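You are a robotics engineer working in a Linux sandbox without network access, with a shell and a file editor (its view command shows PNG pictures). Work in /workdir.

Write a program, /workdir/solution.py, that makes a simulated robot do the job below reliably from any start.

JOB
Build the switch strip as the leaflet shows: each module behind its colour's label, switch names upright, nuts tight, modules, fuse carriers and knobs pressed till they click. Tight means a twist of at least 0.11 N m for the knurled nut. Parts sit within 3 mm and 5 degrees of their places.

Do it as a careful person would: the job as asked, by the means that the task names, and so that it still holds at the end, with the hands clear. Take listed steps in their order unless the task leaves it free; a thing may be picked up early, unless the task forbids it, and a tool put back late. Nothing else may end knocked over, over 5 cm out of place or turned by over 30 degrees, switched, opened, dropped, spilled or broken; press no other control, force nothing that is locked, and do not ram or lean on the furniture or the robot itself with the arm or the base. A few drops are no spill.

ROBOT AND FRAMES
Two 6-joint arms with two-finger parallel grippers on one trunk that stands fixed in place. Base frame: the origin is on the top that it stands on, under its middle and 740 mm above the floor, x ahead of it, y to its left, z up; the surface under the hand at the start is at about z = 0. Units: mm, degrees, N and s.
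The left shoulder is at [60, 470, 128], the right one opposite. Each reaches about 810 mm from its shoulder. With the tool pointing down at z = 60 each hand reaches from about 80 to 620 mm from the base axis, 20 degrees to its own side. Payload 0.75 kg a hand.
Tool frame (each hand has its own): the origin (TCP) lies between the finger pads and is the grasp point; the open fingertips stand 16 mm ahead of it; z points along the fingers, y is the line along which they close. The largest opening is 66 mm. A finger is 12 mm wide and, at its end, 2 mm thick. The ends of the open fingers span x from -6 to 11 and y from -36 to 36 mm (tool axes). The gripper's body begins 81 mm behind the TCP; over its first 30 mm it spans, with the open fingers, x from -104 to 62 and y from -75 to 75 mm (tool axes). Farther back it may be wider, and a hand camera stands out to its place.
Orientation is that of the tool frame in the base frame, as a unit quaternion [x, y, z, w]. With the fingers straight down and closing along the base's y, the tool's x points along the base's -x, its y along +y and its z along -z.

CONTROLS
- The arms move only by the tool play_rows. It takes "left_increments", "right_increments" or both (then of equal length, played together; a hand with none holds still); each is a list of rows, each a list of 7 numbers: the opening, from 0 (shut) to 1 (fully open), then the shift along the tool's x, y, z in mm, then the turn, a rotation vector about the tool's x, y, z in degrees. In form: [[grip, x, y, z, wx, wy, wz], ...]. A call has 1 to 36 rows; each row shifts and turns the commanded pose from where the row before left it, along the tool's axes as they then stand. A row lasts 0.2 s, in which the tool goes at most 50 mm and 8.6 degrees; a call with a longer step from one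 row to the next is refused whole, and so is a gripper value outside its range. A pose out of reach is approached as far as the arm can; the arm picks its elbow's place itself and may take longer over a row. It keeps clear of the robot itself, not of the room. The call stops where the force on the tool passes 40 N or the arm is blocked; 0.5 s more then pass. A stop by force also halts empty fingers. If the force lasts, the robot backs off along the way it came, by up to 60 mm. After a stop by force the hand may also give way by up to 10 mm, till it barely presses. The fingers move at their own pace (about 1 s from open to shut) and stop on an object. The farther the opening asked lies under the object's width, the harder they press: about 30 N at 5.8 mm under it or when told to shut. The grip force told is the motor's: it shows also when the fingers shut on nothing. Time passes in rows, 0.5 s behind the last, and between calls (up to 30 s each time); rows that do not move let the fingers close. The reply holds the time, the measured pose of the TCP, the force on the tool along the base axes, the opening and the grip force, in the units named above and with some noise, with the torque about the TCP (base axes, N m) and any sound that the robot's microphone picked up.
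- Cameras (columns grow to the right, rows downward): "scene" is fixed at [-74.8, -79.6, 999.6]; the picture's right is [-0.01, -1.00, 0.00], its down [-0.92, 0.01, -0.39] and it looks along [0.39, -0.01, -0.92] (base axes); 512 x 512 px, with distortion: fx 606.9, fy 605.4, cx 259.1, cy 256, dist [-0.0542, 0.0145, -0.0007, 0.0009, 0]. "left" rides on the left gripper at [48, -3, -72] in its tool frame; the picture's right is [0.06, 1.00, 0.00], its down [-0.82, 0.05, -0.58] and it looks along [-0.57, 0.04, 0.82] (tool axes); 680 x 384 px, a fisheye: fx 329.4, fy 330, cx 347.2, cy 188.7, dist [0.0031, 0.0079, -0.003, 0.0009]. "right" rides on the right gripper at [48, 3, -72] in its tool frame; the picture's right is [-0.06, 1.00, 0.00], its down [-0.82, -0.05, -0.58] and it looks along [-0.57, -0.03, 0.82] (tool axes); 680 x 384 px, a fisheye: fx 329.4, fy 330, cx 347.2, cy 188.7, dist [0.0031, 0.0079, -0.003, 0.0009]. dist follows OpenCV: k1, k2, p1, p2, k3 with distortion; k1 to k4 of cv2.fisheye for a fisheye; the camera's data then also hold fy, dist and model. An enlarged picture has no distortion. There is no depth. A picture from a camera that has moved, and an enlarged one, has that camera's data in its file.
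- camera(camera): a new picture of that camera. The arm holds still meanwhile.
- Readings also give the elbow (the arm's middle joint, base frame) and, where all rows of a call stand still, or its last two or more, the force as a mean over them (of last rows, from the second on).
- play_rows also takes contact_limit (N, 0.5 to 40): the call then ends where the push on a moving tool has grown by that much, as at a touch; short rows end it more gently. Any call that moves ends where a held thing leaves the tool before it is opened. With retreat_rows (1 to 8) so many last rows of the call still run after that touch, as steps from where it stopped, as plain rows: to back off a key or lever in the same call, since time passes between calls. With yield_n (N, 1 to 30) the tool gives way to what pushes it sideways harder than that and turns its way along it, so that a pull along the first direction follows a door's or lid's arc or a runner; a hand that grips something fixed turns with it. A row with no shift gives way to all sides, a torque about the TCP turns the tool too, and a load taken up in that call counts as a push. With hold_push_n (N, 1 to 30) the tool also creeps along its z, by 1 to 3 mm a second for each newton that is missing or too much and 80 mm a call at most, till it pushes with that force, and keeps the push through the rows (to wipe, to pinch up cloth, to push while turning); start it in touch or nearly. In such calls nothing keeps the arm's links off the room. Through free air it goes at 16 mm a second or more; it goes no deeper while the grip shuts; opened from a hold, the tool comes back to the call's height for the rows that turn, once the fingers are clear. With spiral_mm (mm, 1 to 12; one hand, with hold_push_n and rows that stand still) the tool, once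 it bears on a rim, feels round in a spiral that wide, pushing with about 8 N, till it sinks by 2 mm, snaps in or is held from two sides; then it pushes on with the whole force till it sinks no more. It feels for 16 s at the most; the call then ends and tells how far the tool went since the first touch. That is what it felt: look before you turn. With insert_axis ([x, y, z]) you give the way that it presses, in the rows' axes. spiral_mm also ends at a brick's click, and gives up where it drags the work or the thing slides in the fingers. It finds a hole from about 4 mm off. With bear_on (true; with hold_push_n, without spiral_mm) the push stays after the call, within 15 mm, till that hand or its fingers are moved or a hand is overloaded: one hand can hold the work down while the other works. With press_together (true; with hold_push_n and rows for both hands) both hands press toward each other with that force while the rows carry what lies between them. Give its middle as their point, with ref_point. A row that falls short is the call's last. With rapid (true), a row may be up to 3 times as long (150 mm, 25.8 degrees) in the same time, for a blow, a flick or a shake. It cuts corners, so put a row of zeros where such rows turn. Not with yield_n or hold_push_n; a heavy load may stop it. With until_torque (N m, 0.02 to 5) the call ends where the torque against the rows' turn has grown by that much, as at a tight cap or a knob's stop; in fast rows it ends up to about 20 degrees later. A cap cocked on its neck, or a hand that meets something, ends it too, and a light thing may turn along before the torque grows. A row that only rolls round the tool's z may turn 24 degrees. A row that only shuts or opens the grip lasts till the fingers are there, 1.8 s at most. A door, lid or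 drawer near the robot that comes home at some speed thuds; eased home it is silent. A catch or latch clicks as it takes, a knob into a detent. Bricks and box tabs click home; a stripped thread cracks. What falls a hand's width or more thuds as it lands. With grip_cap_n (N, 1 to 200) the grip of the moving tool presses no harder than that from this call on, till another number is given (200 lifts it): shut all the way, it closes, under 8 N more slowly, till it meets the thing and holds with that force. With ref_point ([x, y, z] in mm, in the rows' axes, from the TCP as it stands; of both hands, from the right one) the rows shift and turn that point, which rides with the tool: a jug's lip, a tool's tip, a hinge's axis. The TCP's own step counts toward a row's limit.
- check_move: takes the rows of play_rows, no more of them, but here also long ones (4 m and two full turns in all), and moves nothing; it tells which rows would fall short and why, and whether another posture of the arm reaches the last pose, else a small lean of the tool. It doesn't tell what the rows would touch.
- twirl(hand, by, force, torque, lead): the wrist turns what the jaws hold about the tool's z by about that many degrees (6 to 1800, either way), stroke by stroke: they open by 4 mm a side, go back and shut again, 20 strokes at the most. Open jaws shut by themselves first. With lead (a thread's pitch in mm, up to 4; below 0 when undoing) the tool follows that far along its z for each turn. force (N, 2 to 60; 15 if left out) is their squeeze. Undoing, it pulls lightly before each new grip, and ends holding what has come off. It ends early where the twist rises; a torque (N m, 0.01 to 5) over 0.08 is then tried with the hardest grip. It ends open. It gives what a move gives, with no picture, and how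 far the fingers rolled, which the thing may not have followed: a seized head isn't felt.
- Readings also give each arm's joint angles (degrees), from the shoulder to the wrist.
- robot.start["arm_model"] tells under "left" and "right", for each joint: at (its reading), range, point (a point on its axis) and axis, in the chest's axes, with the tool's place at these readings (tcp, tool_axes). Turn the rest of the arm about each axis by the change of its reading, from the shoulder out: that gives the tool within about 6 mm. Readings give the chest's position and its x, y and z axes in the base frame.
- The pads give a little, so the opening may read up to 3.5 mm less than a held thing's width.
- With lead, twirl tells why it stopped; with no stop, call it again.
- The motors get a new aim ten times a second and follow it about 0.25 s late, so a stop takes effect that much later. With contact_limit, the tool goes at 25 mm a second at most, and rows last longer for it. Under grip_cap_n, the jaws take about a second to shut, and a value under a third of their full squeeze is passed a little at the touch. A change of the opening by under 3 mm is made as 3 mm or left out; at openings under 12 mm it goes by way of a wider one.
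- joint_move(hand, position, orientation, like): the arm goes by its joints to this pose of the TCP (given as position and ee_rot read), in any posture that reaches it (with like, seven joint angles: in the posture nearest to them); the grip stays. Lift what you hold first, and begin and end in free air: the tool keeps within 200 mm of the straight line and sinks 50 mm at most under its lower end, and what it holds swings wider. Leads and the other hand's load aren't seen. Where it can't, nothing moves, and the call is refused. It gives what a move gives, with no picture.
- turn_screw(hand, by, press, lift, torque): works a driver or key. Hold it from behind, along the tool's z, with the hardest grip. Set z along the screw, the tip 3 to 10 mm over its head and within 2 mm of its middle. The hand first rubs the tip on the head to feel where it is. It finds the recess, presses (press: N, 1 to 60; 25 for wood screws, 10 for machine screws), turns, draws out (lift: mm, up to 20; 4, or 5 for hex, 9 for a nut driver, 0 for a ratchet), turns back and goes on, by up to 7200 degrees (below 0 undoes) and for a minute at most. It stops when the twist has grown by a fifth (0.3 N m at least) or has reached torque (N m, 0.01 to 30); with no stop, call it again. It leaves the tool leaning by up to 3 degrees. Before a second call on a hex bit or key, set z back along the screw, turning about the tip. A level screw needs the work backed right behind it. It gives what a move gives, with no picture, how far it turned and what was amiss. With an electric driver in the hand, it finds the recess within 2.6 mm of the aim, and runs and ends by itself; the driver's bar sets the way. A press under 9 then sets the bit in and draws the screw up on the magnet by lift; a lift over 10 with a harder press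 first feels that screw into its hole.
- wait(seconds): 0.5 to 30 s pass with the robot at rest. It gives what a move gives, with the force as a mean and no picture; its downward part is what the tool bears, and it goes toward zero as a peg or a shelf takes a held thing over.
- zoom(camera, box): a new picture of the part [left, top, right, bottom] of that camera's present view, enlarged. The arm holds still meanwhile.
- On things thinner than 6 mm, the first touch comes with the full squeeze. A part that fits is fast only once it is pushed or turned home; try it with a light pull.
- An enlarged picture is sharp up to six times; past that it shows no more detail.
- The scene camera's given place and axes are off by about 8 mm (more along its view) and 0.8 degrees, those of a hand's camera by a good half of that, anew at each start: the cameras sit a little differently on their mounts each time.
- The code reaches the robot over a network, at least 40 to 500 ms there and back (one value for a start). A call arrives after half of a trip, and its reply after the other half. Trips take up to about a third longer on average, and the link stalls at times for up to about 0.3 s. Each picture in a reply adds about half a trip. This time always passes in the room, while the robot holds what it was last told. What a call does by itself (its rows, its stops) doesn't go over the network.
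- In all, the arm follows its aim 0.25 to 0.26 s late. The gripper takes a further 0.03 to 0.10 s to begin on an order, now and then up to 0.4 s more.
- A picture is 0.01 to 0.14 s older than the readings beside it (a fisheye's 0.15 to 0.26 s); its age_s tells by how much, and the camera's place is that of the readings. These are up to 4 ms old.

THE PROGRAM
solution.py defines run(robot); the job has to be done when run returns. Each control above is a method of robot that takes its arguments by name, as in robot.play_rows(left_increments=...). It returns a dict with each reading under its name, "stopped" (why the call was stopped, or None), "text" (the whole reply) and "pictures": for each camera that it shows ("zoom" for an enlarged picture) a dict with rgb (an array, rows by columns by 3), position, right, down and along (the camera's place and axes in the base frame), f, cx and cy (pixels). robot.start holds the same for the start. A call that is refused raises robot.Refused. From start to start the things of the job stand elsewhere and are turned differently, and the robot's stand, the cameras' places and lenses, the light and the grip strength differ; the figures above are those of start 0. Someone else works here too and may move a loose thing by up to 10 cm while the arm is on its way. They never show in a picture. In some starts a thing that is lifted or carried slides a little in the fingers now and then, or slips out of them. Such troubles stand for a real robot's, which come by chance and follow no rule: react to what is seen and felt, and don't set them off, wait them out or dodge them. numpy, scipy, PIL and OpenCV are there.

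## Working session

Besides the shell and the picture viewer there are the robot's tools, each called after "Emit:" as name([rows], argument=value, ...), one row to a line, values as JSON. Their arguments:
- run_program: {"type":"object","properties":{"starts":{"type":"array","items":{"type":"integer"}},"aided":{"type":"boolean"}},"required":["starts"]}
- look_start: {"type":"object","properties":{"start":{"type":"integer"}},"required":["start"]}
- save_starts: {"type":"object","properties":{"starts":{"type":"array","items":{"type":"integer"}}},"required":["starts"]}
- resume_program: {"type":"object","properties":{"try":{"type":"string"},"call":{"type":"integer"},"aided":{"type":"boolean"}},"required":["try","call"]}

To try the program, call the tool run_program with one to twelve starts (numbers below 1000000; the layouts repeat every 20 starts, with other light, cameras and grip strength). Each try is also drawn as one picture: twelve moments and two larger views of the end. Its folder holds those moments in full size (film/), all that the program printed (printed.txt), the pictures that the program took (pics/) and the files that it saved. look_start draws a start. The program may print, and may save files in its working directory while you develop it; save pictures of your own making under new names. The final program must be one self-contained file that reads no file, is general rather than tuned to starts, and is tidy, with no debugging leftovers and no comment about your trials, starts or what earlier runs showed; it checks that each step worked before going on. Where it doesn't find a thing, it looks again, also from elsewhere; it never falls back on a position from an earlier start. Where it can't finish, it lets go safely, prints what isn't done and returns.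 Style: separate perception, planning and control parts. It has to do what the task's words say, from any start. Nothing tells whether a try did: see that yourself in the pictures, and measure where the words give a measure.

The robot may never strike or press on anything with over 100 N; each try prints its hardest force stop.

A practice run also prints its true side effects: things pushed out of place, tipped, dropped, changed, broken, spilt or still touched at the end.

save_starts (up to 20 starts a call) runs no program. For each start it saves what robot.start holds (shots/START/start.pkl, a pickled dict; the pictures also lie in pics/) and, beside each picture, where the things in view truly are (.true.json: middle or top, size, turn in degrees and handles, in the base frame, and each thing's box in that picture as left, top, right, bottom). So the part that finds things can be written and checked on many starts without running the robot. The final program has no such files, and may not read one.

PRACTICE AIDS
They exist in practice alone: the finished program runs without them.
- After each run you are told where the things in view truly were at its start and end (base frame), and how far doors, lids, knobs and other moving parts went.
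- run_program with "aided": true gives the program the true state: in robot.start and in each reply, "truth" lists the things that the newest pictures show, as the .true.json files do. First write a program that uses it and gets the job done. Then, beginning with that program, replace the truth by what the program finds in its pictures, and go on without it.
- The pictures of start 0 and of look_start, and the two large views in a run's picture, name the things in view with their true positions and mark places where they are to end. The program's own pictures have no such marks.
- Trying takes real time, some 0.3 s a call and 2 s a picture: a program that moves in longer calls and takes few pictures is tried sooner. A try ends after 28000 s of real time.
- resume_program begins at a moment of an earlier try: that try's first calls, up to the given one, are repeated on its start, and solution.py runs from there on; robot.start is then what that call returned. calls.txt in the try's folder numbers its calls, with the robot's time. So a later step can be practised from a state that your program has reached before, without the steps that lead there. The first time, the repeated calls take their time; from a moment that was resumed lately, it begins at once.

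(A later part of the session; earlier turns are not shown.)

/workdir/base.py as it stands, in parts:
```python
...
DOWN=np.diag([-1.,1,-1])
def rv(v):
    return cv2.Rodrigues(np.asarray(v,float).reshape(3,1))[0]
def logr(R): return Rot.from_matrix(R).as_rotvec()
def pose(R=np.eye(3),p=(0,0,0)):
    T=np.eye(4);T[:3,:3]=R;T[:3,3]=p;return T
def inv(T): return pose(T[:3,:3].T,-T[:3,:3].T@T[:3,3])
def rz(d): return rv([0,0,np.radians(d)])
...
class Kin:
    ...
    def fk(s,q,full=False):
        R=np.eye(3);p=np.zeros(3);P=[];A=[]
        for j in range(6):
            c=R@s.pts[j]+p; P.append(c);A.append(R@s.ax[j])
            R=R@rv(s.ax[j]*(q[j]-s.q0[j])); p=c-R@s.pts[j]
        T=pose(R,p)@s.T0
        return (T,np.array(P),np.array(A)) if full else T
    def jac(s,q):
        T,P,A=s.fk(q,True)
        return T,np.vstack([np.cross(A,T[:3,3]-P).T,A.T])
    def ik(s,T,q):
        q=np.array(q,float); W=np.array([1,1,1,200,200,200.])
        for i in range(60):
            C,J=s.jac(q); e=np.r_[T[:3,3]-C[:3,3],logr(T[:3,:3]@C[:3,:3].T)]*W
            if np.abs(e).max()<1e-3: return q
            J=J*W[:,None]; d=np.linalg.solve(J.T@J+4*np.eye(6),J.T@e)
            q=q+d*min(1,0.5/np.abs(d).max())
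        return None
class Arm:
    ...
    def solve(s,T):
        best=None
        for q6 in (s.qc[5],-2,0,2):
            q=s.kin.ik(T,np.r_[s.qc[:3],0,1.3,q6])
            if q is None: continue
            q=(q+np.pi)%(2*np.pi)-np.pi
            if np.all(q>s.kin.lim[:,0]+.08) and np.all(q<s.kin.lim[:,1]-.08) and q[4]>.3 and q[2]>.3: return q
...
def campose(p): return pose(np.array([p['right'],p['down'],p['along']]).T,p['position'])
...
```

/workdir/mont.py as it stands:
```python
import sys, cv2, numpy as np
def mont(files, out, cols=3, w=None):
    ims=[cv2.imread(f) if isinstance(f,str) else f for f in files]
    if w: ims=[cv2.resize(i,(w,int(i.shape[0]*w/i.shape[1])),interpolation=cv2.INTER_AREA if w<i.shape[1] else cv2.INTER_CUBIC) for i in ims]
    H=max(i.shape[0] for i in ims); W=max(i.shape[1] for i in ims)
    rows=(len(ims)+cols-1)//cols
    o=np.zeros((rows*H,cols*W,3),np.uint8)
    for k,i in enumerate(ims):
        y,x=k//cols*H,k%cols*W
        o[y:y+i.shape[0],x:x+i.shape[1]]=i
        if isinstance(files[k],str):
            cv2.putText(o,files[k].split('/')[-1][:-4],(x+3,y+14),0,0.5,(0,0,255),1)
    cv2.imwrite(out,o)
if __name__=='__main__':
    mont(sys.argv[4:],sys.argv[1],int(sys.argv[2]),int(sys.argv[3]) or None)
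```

View /workdir/tmp/a.png

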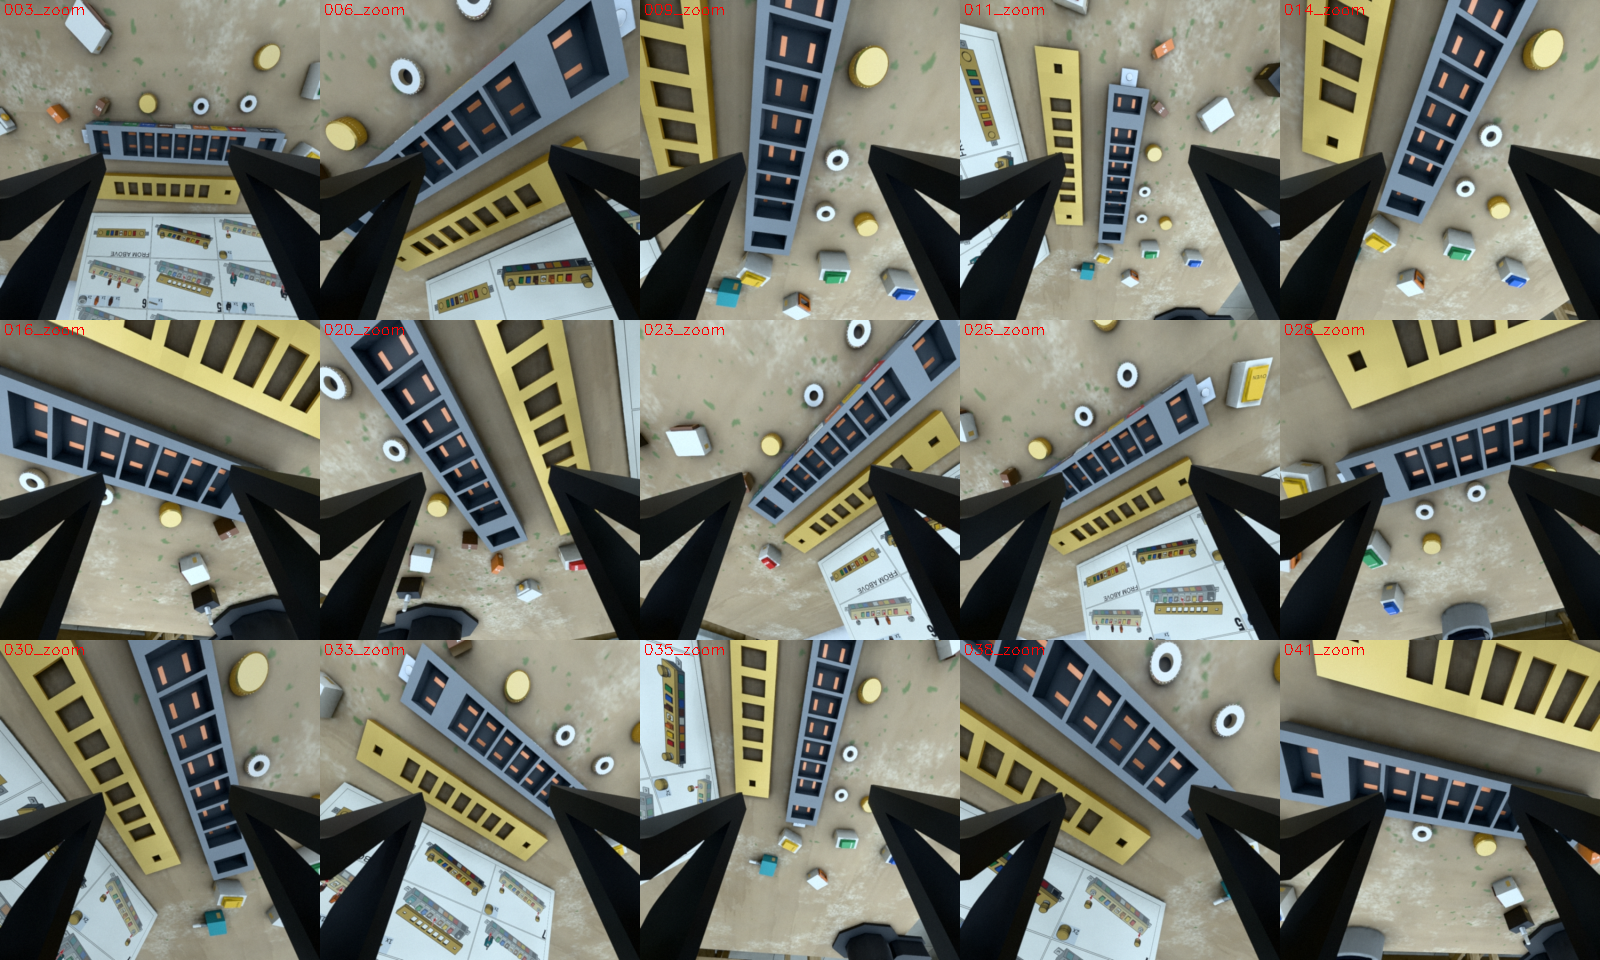

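```bash
cd /workdir; cat > tmp/f.py <<'E'
import sys; sys.path.insert(0,'.')
from base import *
from scipy.optimize import least_squares
for run in ('006_start0','006_start4'):
  log=pickle.load(open(f'runs/{run}/log.pkl','rb'))
  st=log[0]['start']
  for h in ('right','left'):
    kin=Kin(st['arm_model'][h],np.array([0,0,128.]))
    M=[e for e in log if e['kind']=='move' and e['h']==h]
    p0=np.array(st[h+'_position'])
    def res(x,show=False):
        G=pose(np.eye(3),p0+x[:3])@pose(rv(np.radians(x[3:6])))@pose(np.eye(3),-p0)
        out=[]
        for a,e in list(zip(M,M[1:]))[:-2]:
            dq=np.degrees(e['qc']-a['qc']); qc=kin.ik(G@e['cmd'],e['qc'])
            err=np.degrees(e['q']-qc); w=np.abs(dq)>2
            T,P,A=kin.fk(e['q'],True)
            g=np.array([np.cross(A[j],T[:3,3]-P[j])[2] for j in range(6)])/500
            r=err+x[6:12]*np.sign(dq)-g*np.array([0,x[12],x[13],x[14],x[14],0])
            if show: print(' '.join(f"{'+' if d>0 else '-'}{'.' if abs(d)<2 else ' '}{y:5.2f} {z:5.2f}|" for d,y,z in zip(dq,err,r)),e['F'])
            out.append(r*w)
        return np.concatenate(out)
    s=least_squares(res,np.zeros(15),diff_step=None,x_scale=1,loss='soft_l1',f_scale=.2,jac='3-point')
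    print(run,h,s.x,'rms',np.sqrt((s.fun.reshape(-1,6)**2).mean(0)),'start rot',np.degrees(logr(Rot.from_quat(st[h+'_ee_rot']).as_matrix()@DOWN)))
    if run=='006_start0' and h=='right': res(s.x,True)
E
sed -i 's/np.abs(e).max()<1e-3/np.abs(e).max()<1e-7/' base.py; python3 tmp/f.py
```

```text
006_start0 right [-0.11 -1.5  12.23  1.27 -1.16 -0.13  0.34  0.8   0.55  0.05  0.12  0.39 -1.61 -0.83 -2.49] rms [0.1  0.3  0.47 0.01 0.3  0.15] start rot [-1.15  0.92  0.46]
-  0.19 -0.15| +  0.75 -0.14| -  1.37  0.32| +. 0.31  0.36| - -0.32 -0.45| + -0.30  0.09| [ -7.8  -11.3   -2.2   -0.06   0.15   0.12]
-. 0.50  0.16| -  2.47  0.17| + -0.21 -0.14| -. 0.14  0.09| -  0.13  0.01| -  0.70  0.31| [ 5.9  11.    0.4  -0.1   0.11 -0.12]
-  0.25 -0.09| -  1.84 -0.23| -  0.85 -0.19| -. 0.03 -0.01| + -0.00  0.14| -  0.05 -0.34| [-1.3   0.   -4.9   0.06 -0.07 -0.07]
+ -0.39 -0.05| +  0.82  0.01| -  1.07  0.02| -. 0.30  0.25| - -0.00 -0.13| -  0.06 -0.33| [ -7.3  -10.2   -1.3   -0.13   0.07  -0.04]
-  0.48  0.14| -  2.56  0.23| + -0.43 -0.36| +. 0.08  0.13| -  0.13  0.01| -  0.46  0.07| [ 6.8   8.6  -0.6  -0.02 -0.07 -0.11]
-. 0.38  0.05| +  0.99  0.21| -  0.73 -0.31| +.-0.06 -0.01| + -0.06  0.06| + -0.29  0.10| [-7.6  -8.8  -3.3   0.07  0.    0.09]
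-. 0.42  0.08| +. 1.15  0.36| -. 0.57 -0.48| +.-0.06 -0.01| +. 0.05  0.17| + -0.48 -0.09| [-8.6  -9.7  -3.8   0.09 -0.12  0.12]
+ -0.45 -0.12| -  2.18 -0.08| + -0.00  0.06| +. 0.27  0.32| + -0.29 -0.16| -  0.32 -0.07| [ 6.9  10.    2.6   0.11 -0.06 -0.11]
+.-0.18  0.15| +  1.22  0.34| -  0.36 -0.68| +. 0.23  0.28| +  0.19  0.32| -  0.44  0.05| [ -8.3  -15.6   -6.3    0.1   -0.11  -0.12]
-  0.27 -0.07| -. 2.55  0.05| + -0.61 -0.55| -. 0.07  0.00| -  0.51  0.39| -  0.48  0.08| [ 7.4  13.3   2.1  -0.1   0.04 -0.1 ]
-  0.31 -0.03| -  2.49  0.12| + -0.22 -0.15| +. 0.14  0.19| -  0.11 -0.01| + -0.48 -0.09| [ 9.6  10.3   1.8  -0.13  0.05  0.13]
+. 0.01  0.35| -  2.25 -0.02| -  1.03 -0.01| +.-0.08 -0.03| + -0.01  0.14| + -0.42 -0.03| [ 1.6   0.1  -4.9   0.03 -0.17  0.11]
+ -0.30  0.04| +  0.87  0.01| -  0.89 -0.09| -. 0.14  0.09| + -0.18 -0.06| -  0.44  0.05| [-3.8  -5.7  -1.3   0.05 -0.08 -0.15]
+.-0.30  0.03| -  2.87  0.38| + -0.52 -0.45| +. 0.22  0.27| -  0.31  0.20| + -0.43 -0.03| [10.9  13.8   0.6  -0.11  0.    0.15]
-  0.38  0.04| -  2.42 -0.03| +  0.18  0.25| -.-0.05 -0.10| -  0.25  0.15| -  0.23 -0.16| [-0.9  -0.5  -3.1   0.06 -0.1  -0.08]
+ -0.22  0.12| +  1.85  1.00| - -0.51 -1.51| -.-0.08 -0.13| +  0.47  0.60| + -0.17  0.22| [ -8.2  -13.8   -6.9    0.06  -0.14   0.08]
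-  0.17 -0.17| -  2.13 -0.05| +  0.16  0.23| +.-0.00  0.05| -  0.05 -0.06| -  0.33 -0.07| [ 7.8   9.4   1.5  -0.12  0.03 -0.1 ]
+ -0.48 -0.14| +  0.47 -0.20| -  1.63  0.59| -. 0.15  0.10| + -0.49 -0.37| + -0.50 -0.11| [ -7.3  -11.8   -6.7    0.14  -0.08   0.14]
+ -0.40 -0.06| +  0.79 -0.15| -  1.51  0.48| +. 0.29  0.34| + -0.54 -0.42| + -0.42 -0.03| [ -7.3  -16.5   -6.2    0.05  -0.08   0.11]
-  0.39  0.05| -  2.18  0.09| + -0.21 -0.15| -. 0.06  0.01| -  0.12  0.00| -  0.45  0.05| [ 5.9   8.3   3.3  -0.09  0.04 -0.12]
+ -0.27  0.07| +  0.61 -0.17| -  1.64  0.62| +. 0.13  0.18| + -0.78 -0.66| + -0.34  0.05| [ -9.   -14.5   -9.1    0.15  -0.03   0.14]
+ -0.30  0.04| +  0.72 -0.24| +  0.55  0.60| -. 0.11  0.06| - -0.44 -0.58| -  0.61  0.21| [ 1.3   1.2   4.1  -0.08  0.11 -0.08]
-  0.41  0.07| -  1.59 -0.56| +  0.46  0.54| +.-0.07 -0.02| - -0.09 -0.21| -  0.58  0.19| [ 5.4   6.   -1.7   0.14 -0.08 -0.12]
+ -0.14  0.20| +  0.89 -0.11| -  1.35  0.32| -. 0.12  0.07| + -0.47 -0.35| + -0.38  0.01| [ -9.4  -16.2   -5.1    0.11  -0.05   0.15]
-  0.59  0.25| -  1.67 -0.27| +  0.25  0.36| + -0.56  0.03| - -0.35 -0.30| -  0.28 -0.11| [ 9.    3.2   0.4  -0.13  0.17  0.01]
+ -0.40 -0.06| +  1.09  0.56| -  0.89 -0.16| -  0.08  0.03| + -0.30 -0.18| + -0.39  0.01| [-6.1  -7.9  -4.    0.13  0.01  0.08]
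006_start0 left [-0.36  1.56  9.39 -0.93 -0.96  0.14  0.28  0.64  0.38  0.17  0.22  0.27 -1.57 -0.22  0.73] rms [0.1  0.17 0.27 0.06 0.21 0.13] start rot [ 1.03  0.92 -0.34]
006_start4 right [-0.72 -0.99 13.84  1.56 -1.32 -0.28  0.28  0.73  0.59  0.05  0.09  0.43 -1.99 -0.93 -0.89] rms [0.09 0.22 0.37 0.01 0.28 0.22] start rot [-1.03  0.8   0.46]
006_start4 left [ 2.31 -4.56  0.47 -1.02 -0.8   0.07  0.17  0.85  0.81 -0.04  0.18  0.3  -0.04 -2.17 -6.73] rms [0.04 0.37 0.55 0.09 0.35 0.1 ] start rot [ 0.92  0.8  -0.46]
```

```bash
cd /workdir; cat > tmp/f.py <<'E'
import sys; sys.path.insert(0,'.')
from base import *
for run in ('006_start4',):
  log=pickle.load(open(f'runs/{run}/log.pkl','rb'))
  st=log[0]['start']
  for h in ('right',):
    kin=Kin(st['arm_model'][h],np.array([0,0,128.]))
    M=[e for e in log if e['kind']=='move' and e['h']==h]
    for a,e in list(zip(M,M[1:])):
        T,J=kin.jac(e['q']); J[:3]/=1000
        tau=J.T@e['F']; dq=np.degrees(e['qc']-a['qc'])
        print(''.join(f"{'+' if d>0 else '-'}{'.' if abs(d)<2 else ' '}" for d in dq),tau,np.degrees(e['q']-e['qc']),np.degrees(e['q']).round(0)[[1,2,4]],e['n'], e['T'][:3,3]-e['cmd'][:3,3],np.degrees(logr(e['T'][:3,:3]@e['cmd'][:3,:3].T)))
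print(M[5]['text'])
E
python3 tmp/f.py
```

```text
- + - +.- +  [-0.19  0.79  3.23 -0.08  2.21 -0.06] [ 0.24 -0.46  0.72 -0.24 -0.26 -0.28] [26. 78. 76.] 9 [-2.28 -1.48  0.13] [-0.17 -0.19  0.53]
-.- + -.- -  [ 0.34 -0.47 -3.23  0.24 -2.01  0.12] [ 0.37  1.07 -0.65 -0.26  0.05  0.65] [15. 93. 72.] 19 [-0.1   3.46 -4.59] [-0.48 -0.06 -0.19]
-.+ - +.+ +  [ 0.18  1.76  4.2  -0.06  2.99 -0.09] [ 0.18 -0.85  1.75 -0.07 -0.84 -0.43] [32. 55. 93.] 7 [-2.51 -1.89 -1.6 ] [-0.08 -0.08  0.68]
- - + -.-.-  [-0.08 -0.26 -2.91 -0.03 -1.9   0.12] [ 0.    0.27 -0.06  0.14 -0.33  0.06] [-3. 90. 93.] 11 [ 1.07  1.91 -0.77] [ 0.32  0.03 -0.11]
+ + - + - +  [ 0.39  1.59  4.05 -0.32  3.2  -0.11] [-0.28 -0.38  0.45 -0.29  0.13 -0.38] [28. 52. 90.] 24 [ 1.44 -3.84  0.16] [-0.43 -0.16 -0.09]
- - + - - -  [ 0.29 -0.27 -2.86  0.26 -1.83  0.11] [ 0.16  0.83 -0.61  0.35  0.19  0.31] [ 6. 91. 83.] 29 [ 0.28  3.42 -2.23] [ 0.04  0.47 -0.16]
+ + - +.- +  [-0.42  1.21  3.51 -0.18  2.16 -0.07] [-0.23 -0.49  0.73 -0.06  0.14 -0.23] [20. 82. 78.] 8 [-0.43 -4.5   0.16] [-0.45  0.14  0.08]
- - + +.- -  [ 0.1  -0.2  -2.99  0.07 -1.99  0.05] [ 0.38  0.89 -0.66 -0.17  0.31  0.81] [16. 91. 74.] 12 [-0.71  2.71 -3.57] [-0.61  0.11 -0.32]
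-.+ - +.+ +  [ 0.14  0.59  3.41  0.06  2.2  -0.1 ] [ 0.23 -0.51  0.66 -0.2  -0.21 -0.2 ] [18. 85. 77.] 36 [-2.23 -1.1   0.5 ] [-0.06 -0.22  0.53]
-.+.-.+.+.+  [-0.07  1.17  3.42 -0.13  2.01 -0.09] [ 0.18 -0.47  0.52 -0.1  -0.   -0.28] [18. 84. 78.] 5 [-1.99 -0.95  0.75] [-0.1  -0.06  0.55]
+ - +.+.+ -  [ 0.2  -0.3  -3.03  0.18 -2.14  0.07] [-0.05  0.6  -0.33 -0.24 -0.26  0.86] [ 9. 85. 86.] 11 [ 2.27  1.71 -2.7 ] [-0.19 -0.17 -0.85]
- + - -.+ -  [0.52 0.94 2.86 0.26 2.18 0.12] [ 0.36 -0.12  0.11 -0.17  0.25  0.76] [24. 57. 99.] 33 [-2.39 -0.14  0.53] [-0.33 -0.08 -0.58]
+ -.+ +.- +  [-0.38 -1.24 -2.06 -0.23 -1.08 -0.07] [-0.27  0.35 -1.09 -0.34  0.64  0.01] [25. 62. 94.] 31 [3.27 0.05 2.63] [-0.08 -0.33 -0.24]
- - + -.- -  [ 0.19  0.05 -2.75  0.18 -1.87  0.1 ] [ 0.4   0.45 -0.26 -0.24  0.09  1.09] [13. 96. 71.] 8 [-0.93  2.14 -1.96] [-0.36 -0.06 -0.65]
+ + - -.+ +  [-0.13  1.74  3.91 -0.01  3.01 -0.1 ] [ 0.1  -0.07  0.14 -0.63  0.16  0.24] [ 31.  46. 103.] 10 [ 1.07 -1.26  0.35] [-0.32 -0.48 -0.27]
- - + -.- -  [ 0.19 -0.78 -3.65  0.07 -2.64  0.05] [ 0.2   1.08 -0.49 -0.29  0.06  0.85] [27. 68. 85.] 36 [ 0.42  2.35 -6.55] [-0.77  0.08 -0.64]
-.-.+.-.-.-  [ 0.17 -0.44 -3.59  0.11 -2.76  0.11] [ 0.35  1.03 -0.33 -0.39 -0.26  1.18] [27. 69. 84.] 2 [-0.43  2.56 -7.48] [-0.57 -0.13 -0.74]
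- -.+ -.- +  [ 0.04 -0.12 -2.77 -0.05 -2.22 -0.12] [ 0.13  1.18 -0.5  -0.23  0.12  0.05] [25. 73. 82.] 9 [ 0.57  1.98 -7.15] [-0.8   0.26  0.2 ]
- - + +.- +  [-0.14 -0.21 -3.27 -0.12 -2.28 -0.07] [ 0.29  0.97 -0.59 -0.28 -0.02  0.05] [16. 85. 79.] 14 [ 0.61  3.   -4.83] [-0.48  0.09  0.35]
+.+ - -.+ -  [ 0.01  1.45  3.78 -0.01  2.63  0.11] [-0.25 -0.28  0.59 -0.16 -0.08  0.54] [ 21.  56. 104.] 16 [ 1.24 -3.11 -0.36] [-0.23  0.1  -0.86]
+ + - +.- +  [ 0.32  2.87  4.54  0.15  3.79 -0.1 ] [-0.16  0.59 -0.96 -0.4   0.71 -0.01] [ 47.  34. 100.] 36 [ 3.3  -1.44 -0.95] [-0.49 -0.13 -0.17]
+.+.-.+.-.+  [-0.18  2.61  4.36 -0.16  3.84 -0.13] [-0.43  0.6  -0.8  -0.21  0.74  0.17] [ 48.  33. 100.] 2 [ 4.12 -2.52 -1.35] [-0.64  0.08 -0.55]
- - + -.- -  [ 0.36 -0.37 -3.15  0.2  -2.13  0.11] [ 0.49  0.91 -0.34 -0.31 -0.12  1.09] [10. 82. 88.] 19 [ 0.12  3.84 -4.33] [-0.47 -0.04 -0.6 ]
+ + - -.+ -  [0.17 2.14 4.06 0.13 2.53 0.1 ] [-0.2   0.11 -0.16 -0.26  0.42  0.86] [ 23.  55. 102.] 10 [ 2.07 -2.21 -0.34] [-0.48 -0.06 -1.1 ]
- - + -.-.-  [ 0.02 -0.51 -3.3   0.03 -2.51  0.08] [ 0.24  1.02 -0.41 -0.26 -0.03  0.7 ] [ 17.  63. 100.] 4 [ 1.87  2.99 -5.81] [-0.59  0.18 -0.6 ]
+ + + +.- +  [ 0.28 -1.4  -1.44  0.11 -0.41 -0.08] [-0.19 -0.24 -0.69 -0.31  0.29  0.13] [24. 74. 81.] 9 [3.31 0.46 5.05] [ 0.34 -0.61 -0.29]
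- - + -.- -  [ 0.37 -0.34 -3.26  0.26 -2.31  0.15] [ 0.32  0.92 -0.07 -0.27 -0.41  0.82] [23. 80. 77.] 21 [ 0.18  2.14 -6.95] [-0.47  0.05 -0.46]
+ +.- -.+ +  [-0.22  2.11  1.6  -0.19  0.21 -0.11] [-0.31  0.72  0.94 -0.35 -0.25  0.04] [ 23.  58. 101.] 7 [  3.24  -2.1  -10.55] [-1.33  0.42 -0.4 ]
- - + +.- +  [-0.06  0.03 -2.5  -0.12 -1.6  -0.09] [ 0.29  0.21 -0.08  0.18 -0.26  0.15] [-12. 103.  89.] 21 [-0.1  2.6 -0.9] [0.23 0.   0.23]
- - + -.+.-  [-0.08 -0.2  -2.24 -0.05 -1.28  0.09] [-0.17 -0.43  0.65  0.7  -0.36  0.38] [-23. 113.  90.] 6 [-1.5  1.7 -1.7] [ 0.69 -0.11 -0.46]
clock: 24.5
left_position: [301.2, 450.1, 227.5]
left_ee_rot: [-0.002, 1.0, -0.005, -0.001]
left_ft_force: [6.3, -0.5, 2.3]
left_ft_torque: [0.07, -0.12, 0.11]
left_opening: 66.0
left_gripper_force: 0.1
left_joint angles: [4.2, -22.1, 0.0, 112.3, 0.7, 89.9, 4.3]
left_elbow: [2.1, 474.1, 427.9]
right_position: [352.3, -33.6, 228.6]
right_ee_rot: [0.627, 0.766, 0.09, -0.109]
right_ft_force: [-8.9, -12.3, -6.0]
right_ft_torque: [-0.03, -0.07, 0.1]
right_opening: 66.0
right_gripper_force: 0.1
right_joint angles: [51.5, 27.7, 0.0, 51.8, 12.4, 89.7, 131.0]
right_elbow: [179.9, -319.1, 366.0]
right joints allow a turn about the tool's z of: [40.0, -300.0]
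chest position: [0.1, 0.1, 127.9]
chest axes: [[1.0, 0.0, 0.0], [0.0, 1.0, 0.0], [0.0, 0.0, 1.0]]
```

```bash
cd /workdir; cat > vis.py <<'E'
from base import *
from scipy.spatial import ConvexHull
class Solid:
    """A convex body, less some convex hollows that do not overlap."""
    def __init__(s,pts,hollows=(),crease=35):
        s.pts=np.array(pts,float); hull=ConvexHull(s.pts); s.hollows=list(hollows)
        eq=hull.equations; s.planes=np.unique(eq.round(6),axis=0); s.edges=[]
        for i,(tri,nb) in enumerate(zip(hull.simplices,hull.neighbors)):
            for k,j in enumerate(nb):
                c=eq[i,:3]@eq[j,:3]
                if i<j and c<1-1e-6:
                    a,b=np.delete(tri,k); s.edges.append((s.pts[a],s.pts[b],eq[i,:3],eq[j,:3],c<np.cos(np.radians(crease))))
    def span(s,o,d):
        num=-(s.planes[:,:3]@o+s.planes[:,3]); den=d@s.planes[:,:3].T
        den=np.where(np.abs(den)<1e-9,1e-9,den); t=num/den
        return np.where(den<0,t,-np.inf).max(1),np.where(den>0,t,np.inf).min(1)
    def thickness(s,o,d):
        a,b=s.span(o,d); a=np.maximum(a,0); b=np.minimum(b,1); L=np.maximum(b-a,0)
        for h in s.hollows:
            c,e=h.span(o,d); L=L-np.maximum(np.minimum(b,e)-np.maximum(a,c),0)
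        return L
def boxpts(sx,sy,z0,z1,x=0,y=0):
    return np.array([[x+i*sx/2,y+j*sy/2,z] for i in(-1,1) for j in(-1,1) for z in(z0,z1)])
def ring(r,z,n=24):
    a=np.arange(n)*2*np.pi/n; return np.c_[r*np.cos(a),r*np.sin(a),np.full(n,z)]
class Shape:
    def __init__(s,solids,step=2.,keep=None,lines=()):
        s.solids=solids; P=[];D=[];N1=[];N2=[];C=[]
        E=[e for so in solids for e in so.edges]+[(a,b,n1,n2,c) for so in solids for h in so.hollows for a,b,n1,n2,c in h.edges]+list(lines)
        for a,b,n1,n2,c in E:
            L=np.linalg.norm(b-a); n=max(1,int(round(L/step)))
            for t in (np.arange(n)+.5)/n:
                p=a+(b-a)*t
                if keep is None or keep(p,(b-a)/L): P.append(p);D.append((b-a)/L);N1.append(n1);N2.append(n2);C.append(c)
        s.P,s.D,s.N1,s.N2,s.crease=map(np.array,(P,D,N1,N2,C))
    def hides(s,eye,X):
        d=X-eye; L=np.linalg.norm(d,axis=1); out=np.zeros(len(X),bool)
        for so in s.solids: out|=so.thickness(eye,d)*L>.15
        return out
    def seen(s,eye):
        v=eye-s.P; f1=(v*s.N1).sum(1)>0; f2=(v*s.N2).sum(1)>0
        idx=np.flatnonzero(s.crease|(f1!=f2))
        return idx[~s.hides(eye,s.P[idx])]
def xf(T,X): return X@T[:3,:3].T+T[:3,3]
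class View:
    def __init__(s,pic,T=None,blur=1.):
        s.rgb=pic['rgb']; s.f=pic['f']; s.c=np.array([pic['cx'],pic['cy']]); s.T=campose(pic) if T is None else T
        u,_,vt=np.linalg.svd(s.T[:3,:3]); s.T[:3,:3]=u@vt
        s.img=cv2.GaussianBlur(s.rgb.astype(np.float32),(0,0),blur); s.free=np.ones(s.rgb.shape[:2],bool)
    def px(s,Xc): return s.f*Xc[...,:2]/np.maximum(Xc[...,2:],1e-3)+s.c
    def usable(s,u,m=3):
        h,w=s.free.shape; ok=(u[:,0]>m)&(u[:,0]<w-1-m)&(u[:,1]>m)&(u[:,1]<h-1-m)
        i=np.flatnonzero(ok); ok[i]=s.free[u[i,1].round().astype(int),u[i,0].round().astype(int)]; return ok
    def sample(s,u,img=None):
        return cv2.remap(s.img if img is None else img,u[...,0].astype(np.float32),u[...,1].astype(np.float32),cv2.INTER_LINEAR,borderMode=cv2.BORDER_REPLICATE)
    def outline(s,shape,M,others=()):
        idx=shape.seen(inv(M)[:3,3]); X=xf(M,shape.P[idx]); u=s.px(X); ok=s.usable(u)&(X[:,2]>10)
        for sh,Mo in others:
            I=inv(Mo); ok&=~sh.hides(I[:3,3],xf(I,X))
        idx=idx[ok];X=X[ok];u=u[ok]
        t=s.px(X+shape.D[idx]@M[:3,:3].T*.1)-u; L=np.linalg.norm(t,axis=1); ok=L>.02*s.f/X[:,2]
        t=t[ok]/L[ok,None]
        return idx[ok],X[ok],u[ok],np.c_[-t[:,1],t[:,0]]
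    def edges(s,u,n,R):
        k=np.arange(-int(R)-2,int(R)+3); t=np.c_[n[:,1],-n[:,0]]
        prof=sum(s.sample(u[:,None]+n[:,None]*k[None,:,None]+a*t[:,None]) for a in(-1.5,0,1.5))/3
        g=np.linalg.norm(prof[:,2:]-prof[:,:-2],axis=2)/2; k=k[1:-1]
        mid=g[:,1:-1]; peak=(mid>=g[:,:-2])&(mid>g[:,2:])
        sc=np.where(peak,np.minimum(mid,12+.1*mid),0)*np.exp(-.5*(k[1:-1]/(.6*R))**2)
        j=sc.argmax(1)+1; i=np.arange(len(u)); a,b,c=g[i,j-1],g[i,j],g[i,j+1]
        d=k[j]+.5*(a-c)/np.minimum(a-2*b+c,-1e-6)
        return d,np.where(sc.max(1)>0,b,0)
def fit(v,shape,M,sig=(30,30,30,10,10,10),ranges=(12,8,5,3,2,2),others=(),M0=None):
    """M: object in camera frame; steps are taken in the object's frame."""
    M0=M if M0 is None else M0; W=1/np.r_[sig[:3],np.radians(sig[3:])]**2
    for R in ranges:
        idx,X,u,n=v.outline(shape,M,others)
        if len(idx)<8: return M,0,None
        d,g=v.edges(u,n,R); tgt=u+n*d[:,None]; w0=np.clip((g-1.5)/6,0,1)
        for it in range(3):
            X=xf(M,shape.P[idx]); r=((tgt-v.px(X))*n).sum(1)
            a=np.c_[n*v.f/X[:,2:],-(n*X[:,:2]).sum(1)*v.f/X[:,2]**2]@M[:3,:3]
            J=np.c_[a,np.cross(shape.P[idx],a)]
            w=w0/(1+(r/(R*(.5,.3,.2)[it]))**2)**2*(16/R**2)*.25
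            E=inv(M0)@M; e=np.r_[E[:3,:3].T@E[:3,3],logr(E[:3,:3])]
            H=J.T@(J*w[:,None]); x=np.linalg.solve(H+np.diag(W),J.T@(w*r)-W*e)
            M=M@pose(rv(x[3:]),x[:3])
    return M,float((w0*np.exp(-.5*(r/.8)**2)).mean()),dict(H=H,n=len(idx),idx=idx,tgt=tgt,nrm=n,w=w0,r=r)
def draw(v,items,scale=1):
    im=cv2.resize(v.rgb[:,:,::-1],None,fx=scale,fy=scale,interpolation=cv2.INTER_CUBIC).copy()
    for shape,M in items:
        _,_,u,_=v.outline(shape,M)
        for p in (u+.5)*scale-.5: cv2.circle(im,(int(p[0]*16),int(p[1]*16)),12,(255,0,255),-1,cv2.LINE_AA,4)
    return im
SLOTS=[-130,-84,-56,-28,0,28,56,84,130]
def strip_shape(L=304,Wd=56,H=26,sx=25,sy=41,fl=4,pitch=28,end=130,step=3.):
    xs=[-end]+[pitch*i for i in range(-3,4)]+[end]
    hol=[Solid(boxpts(sx,sy,fl,H,x)) for x in xs]
    return Shape([Solid(boxpts(L,Wd,0,H),hol)],step,keep=lambda p,d:p[2]>H-.01 or p[2]<.01)
def fascia_shape(L=304,Wd=56,H=13,sx=19,sy=31,hole=11,t=3,step=3.):
    hol=[Solid(boxpts(sx,sy,H-t,H,28*i)) for i in range(-3,4)]+[Solid(boxpts(hole,hole,H-t,H,x)) for x in(-130,130)]
    return Shape([Solid(boxpts(L,Wd,H-t,H),hol),Solid(boxpts(L,Wd,0,H-t),[Solid(boxpts(L-6,Wd-6,0,H-t))])],step,keep=lambda p,d:p[2]>H-.01 or (p[2]<.01 and (abs(p[0])>L/2-.1 or abs(p[1])>Wd/2-.1)))
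E
cat > tmp/g.py <<'E'
import sys; sys.path.insert(0,'.')
from vis import *
import json
def loadpic(f):
    p=json.load(open(f[:-4]+'.json')); p['rgb']=cv2.imread(f)[:,:,::-1].copy()
    for k in('position','right','down','along'): p[k]=np.array(p[k])
    return p
if __name__=='__main__':
  S=strip_shape(); F=fascia_shape(); out=[]
  v=View(loadpic('runs/003_start0/pics/011_zoom.png'))
  for sh,c in ((S,(353,-97)),(F,(446,-132))):
    best=None
    for dx in (-12,-6,0,6,12):
      for dy in (-12,-6,0,6,12):
        M,s,i=fit(v,sh,inv(v.T)@pose(rz(-89.5),[c[0]+dx,c[1]+dy,0]),(20,20,8,1,1,5))
        if best is None or s>best[1]: best=M,s
    W=v.T@best[0]; print(best[1],W[:3,3],np.degrees(logr(W[:3,:3]))); out.append((sh,best[0]))
  cv2.imwrite('tmp/a.png',draw(v,out,2.5)[480:])
E
time python3 tmp/g.py
```

```text
0.5321691331322845 [337.76 -97.41   4.31] [ -0.57   0.69 -90.52]
0.45920026352974297 [ 432.65 -129.83   -0.31] [ -0.02   0.07 -89.11]
real	0m1.979s
user	0m1.699s
sys	0m0.166s
```

View /workdir/tmp/a.png

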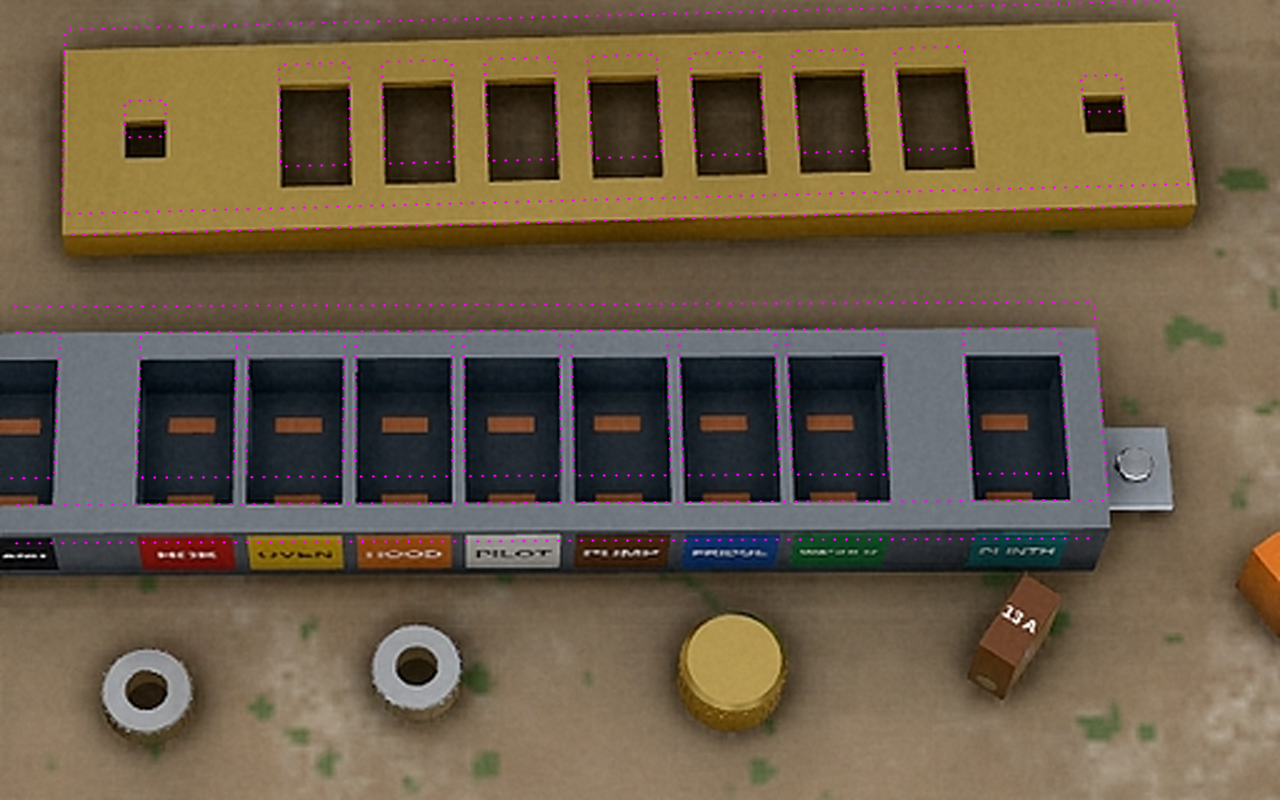

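```bash
cd /workdir; cat >> vis.py <<'E'
def grain(v,blur):
    gx=cv2.Sobel(v.img,-1,1,0,scale=1/8); gy=cv2.Sobel(v.img,-1,0,1,scale=1/8)
    xx,yy,xy=(gx*gx).sum(2),(gy*gy).sum(2),(gx*gy).sum(2)
    m=np.dstack([xx-yy,2*xy])/(xx+yy+50)[...,None]*v.free[...,None]
    return cv2.GaussianBlur(m,(0,0),blur)
def scan(v,G,shape,M,moves,n=250):
    """scores camera-frame transforms 'moves' (K,4,4) applied to pose M"""
    idx=shape.seen(inv(M)[:3,3]); idx=idx[np.linspace(0,len(idx)-1,min(n,len(idx))).astype(int)]
    X=xf(M,shape.P[idx]); D=shape.D[idx]@M[:3,:3].T; out=[]
    for k in range(0,len(moves),2000):
        m=moves[k:k+2000]; Y=X@m[:,:3,:3].transpose(0,2,1)+m[:,None,:3,3]; E=D@m[:,:3,:3].transpose(0,2,1)
        u=v.px(Y); t=E[...,:2]*Y[...,2:]-Y[...,:2]*E[...,2:]; t/=np.linalg.norm(t,axis=2,keepdims=True)+1e-9
        g=cv2.remap(G,u[...,0].astype(np.float32),u[...,1].astype(np.float32),cv2.INTER_LINEAR)
        out.append(-(g[...,0]*(t[...,0]**2-t[...,1]**2)+g[...,1]*2*t[...,0]*t[...,1]).mean(1))
    return np.concatenate(out)
def finger_mask(v):
    dark=(v.img.max(2)<38).astype(np.uint8); dark=cv2.morphologyEx(dark,cv2.MORPH_OPEN,np.ones((9,9)))
    n,lab=cv2.connectedComponents(dark); h,w=lab.shape
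    keep=set(lab[h//2:,0])|set(lab[h//2:,-1]); keep.discard(0)
    v.free=cv2.dilate(np.isin(lab,list(keep)).astype(np.uint8),np.ones((25,25)))==0
def find_big(v,sh,W,deg=7,K=12):
    M=inv(v.T)@W; G=grain(v,4); a=np.radians(np.arange(-deg,deg+.1,.7)); b=np.radians(np.arange(-6,6.1,2))
    rot=np.array([[x,y,z] for x in a for y in a for z in b]); mv=np.tile(np.eye(4),(len(rot),1,1)); mv[:,:3,:3]=Rot.from_rotvec(rot).as_matrix()
    sc=scan(v,G,sh,M,mv); best=None
    for k in range(K):
        i=sc.argmax(); sc[np.linalg.norm((rot-rot[i])*[1,1,.3],axis=1)<np.radians(1.5)]=-9
        r=fit(v,sh,mv[i]@M,(20,20,20,5,5,5),(12,10,8,5,3,2))
        if r[2] is None: continue
        val=r[1]*r[2]['n']**.5
        if best is None or val>best[0]: best=val,r
    return best[1]
E
cat > tmp/h.py <<'E'
import sys; sys.path.insert(0,'.')
from vis import *
from mont import mont
run=sys.argv[1]; c={'006_start0':(358,-97,-90.5),'006_start4':(305,-125,-90)}[run]
log=pickle.load(open(f'runs/{run}/log.pkl','rb'))
S=strip_shape(H=30); ims=[]; out=[]
for e in log:
    if e['kind']!='pic': continue
    v=View(e['pic']); finger_mask(v)
    M,s,i=find_big(v,S,pose(rz(c[2]),[c[0],c[1],0]))
    W=v.T@M; print(e['h'][0],round(s,2),i['n'],W[:3,3],np.degrees(logr(W[:3,:3]@rz(90))),np.degrees(e['q']).round(0)[3:]); ims.append(draw(v,[(S,M)])); out.append((M,s))
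pickle.dump(out,open(f'tmp/{run}.fit','wb'))
mont(ims[:6],'tmp/a.png',3,560)
E
time python3 tmp/h.py 006_start0
```

```text
r 0.76 610 [339.43 -76.75  -0.22] [ 2.64 -0.25 -0.7 ] [-0. 98. 54.]
r 0.68 434 [341.6  -83.11  -4.49] [ 2.8  -0.63 -1.15] [ 0. 83. 88.]
r 0.73 484 [343.35 -91.32  -1.55] [ 3.7  -0.06 -1.35] [ -0.  77. -49.]
r 0.8 655 [348.52 -82.38   6.53] [ 3.47  0.67 -0.63] [  0.  96. -59.]
r 0.71 423 [342.47 -89.71  -4.09] [ 3.59  1.96 -1.  ] [  0.  85. -61.]
r 0.65 499 [350.65 -87.11  -0.56] [ 2.8   0.34 -1.09] [   0.   79. -152.]
r 0.68 613 [349.08 -82.58  -1.82] [ 2.95  1.24 -0.99] [ -0.  84. 165.]
r 0.71 703 [342.89 -77.83  -2.52] [ 2.78 -1.56 -0.91] [  0.  90. 102.]
r 0.76 504 [341.79 -77.7   -6.15] [ 3.29 -0.93 -0.29] [ -0. 102.  89.]
r 0.63 543 [345.7  -88.08  -6.03] [ 3.42  2.71 -0.71] [  -1.   90. -112.]
r 0.73 397 [342.67 -87.01  -0.53] [ 3.42  0.96 -1.01] [  0.  85. -22.]
r 0.74 541 [341.49 -81.62   0.71] [ 3.    2.5  -0.64] [-0. 93. 10.]
r 0.82 593 [349.41 -79.37  -1.29] [3.41 0.02 0.54] [ -0. 120. -51.]
r 0.66 446 [337.47 -86.21  -3.36] [ 3.93  4.68 -0.8 ] [ 0. 88. 15.]
r 0.67 426 [349.9  -87.65  -2.47] [ 2.8   0.11 -0.89] [  -0.   84. -144.]
r 0.78 731 [347.8  -80.93  -3.85] [3.46 3.42 0.23] [  -0.  115. -108.]
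r 0.58 520 [347.27 -86.88   3.3 ] [ 4.64  7.06 -1.11] [   0.   80. -120.]
r 0.79 530 [345.04 -80.89  -1.4 ] [ 3.24  2.19 -0.29] [ -0. 104. -81.]
r 0.71 616 [342.11 -78.37  -6.69] [ 2.74 -1.73 -0.17] [ -0. 108.  73.]
r 0.82 716 [344.67 -84.08   3.47] [ 3.5  -0.14 -0.95] [ -0.  89. -51.]
r 0.8 684 [343.17 -77.72  -2.38] [ 3.08 -0.9   0.03] [ -0. 113.  11.]
r 0.65 426 [346.11 -86.26  -8.2 ] [ 4.09  3.18 -0.78] [  -0.   90. -141.]
r 0.6 414 [352.16 -88.63   2.28] [ 3.09  1.63 -1.48] [   0.   70. -156.]
r 0.75 397 [343.44 -87.53  -7.95] [ 3.98  2.6  -0.31] [ -0. 103. -54.]
r 0.63 637 [365.18 -97.18   6.33] [ 1.82 -2.88 -3.2 ] [  37.   75. -107.]
r 0.75 605 [344.03 -80.53   2.63] [ 2.66 -0.6  -1.06] [ 0. 85. 39.]
l 0.64 512 [341.79 -83.07  -4.15] [0.71 3.86 1.82] [ -0. 100.  49.]
l 0.78 651 [349.15 -86.48  -5.72] [0.02 4.63 2.22] [ 12.  56. -29.]
l 0.81 568 [344.3  -84.57  -0.61] [0.12 4.7  1.89] [ -0.  97. -13.]
l 0.78 340 [351.97 -87.52  -2.24] [0.73 5.07 2.02] [ -0.  95. -94.]
l 0.74 397 [344.28 -82.27  -3.57] [0.92 3.78 1.93] [-0. 98. 18.]
l 0.79 662 [346.26 -79.04  -9.68] [0.77 4.72 2.85] [-3. 74. 15.]
l 0.78 660 [333.56 -83.31  -4.82] [0.56 3.27 0.87] [ -0. 113.  58.]
l 0.8 409 [335.2  -80.68  -5.74] [1.36 4.1  1.39] [ -0. 109.  20.]
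l 0.79 430 [346.81 -92.46  -2.59] [0.81 6.39 2.08] [  -0.   92. -155.]
l 0.79 226 [354.63 -86.88  -2.92] [0.47 4.99 2.64] [ -0.  84. -83.]
l 0.86 676 [350.58 -71.55 -18.33] [1.22 4.12 3.83] [-20.  58.  44.]
l 0.76 572 [338.39 -84.42  -4.21] [0.59 3.64 1.68] [ -0. 100.  64.]
l 0.81 756 [342.18 -82.76  -3.15] [0.26 3.29 1.61] [ -0. 101. -23.]
l 0.82 655 [346.25 -83.64  -2.81] [0.4  4.72 2.01] [ -0.  95. -47.]
real	0m12.021s
user	0m11.967s
sys	0m0.395s
```

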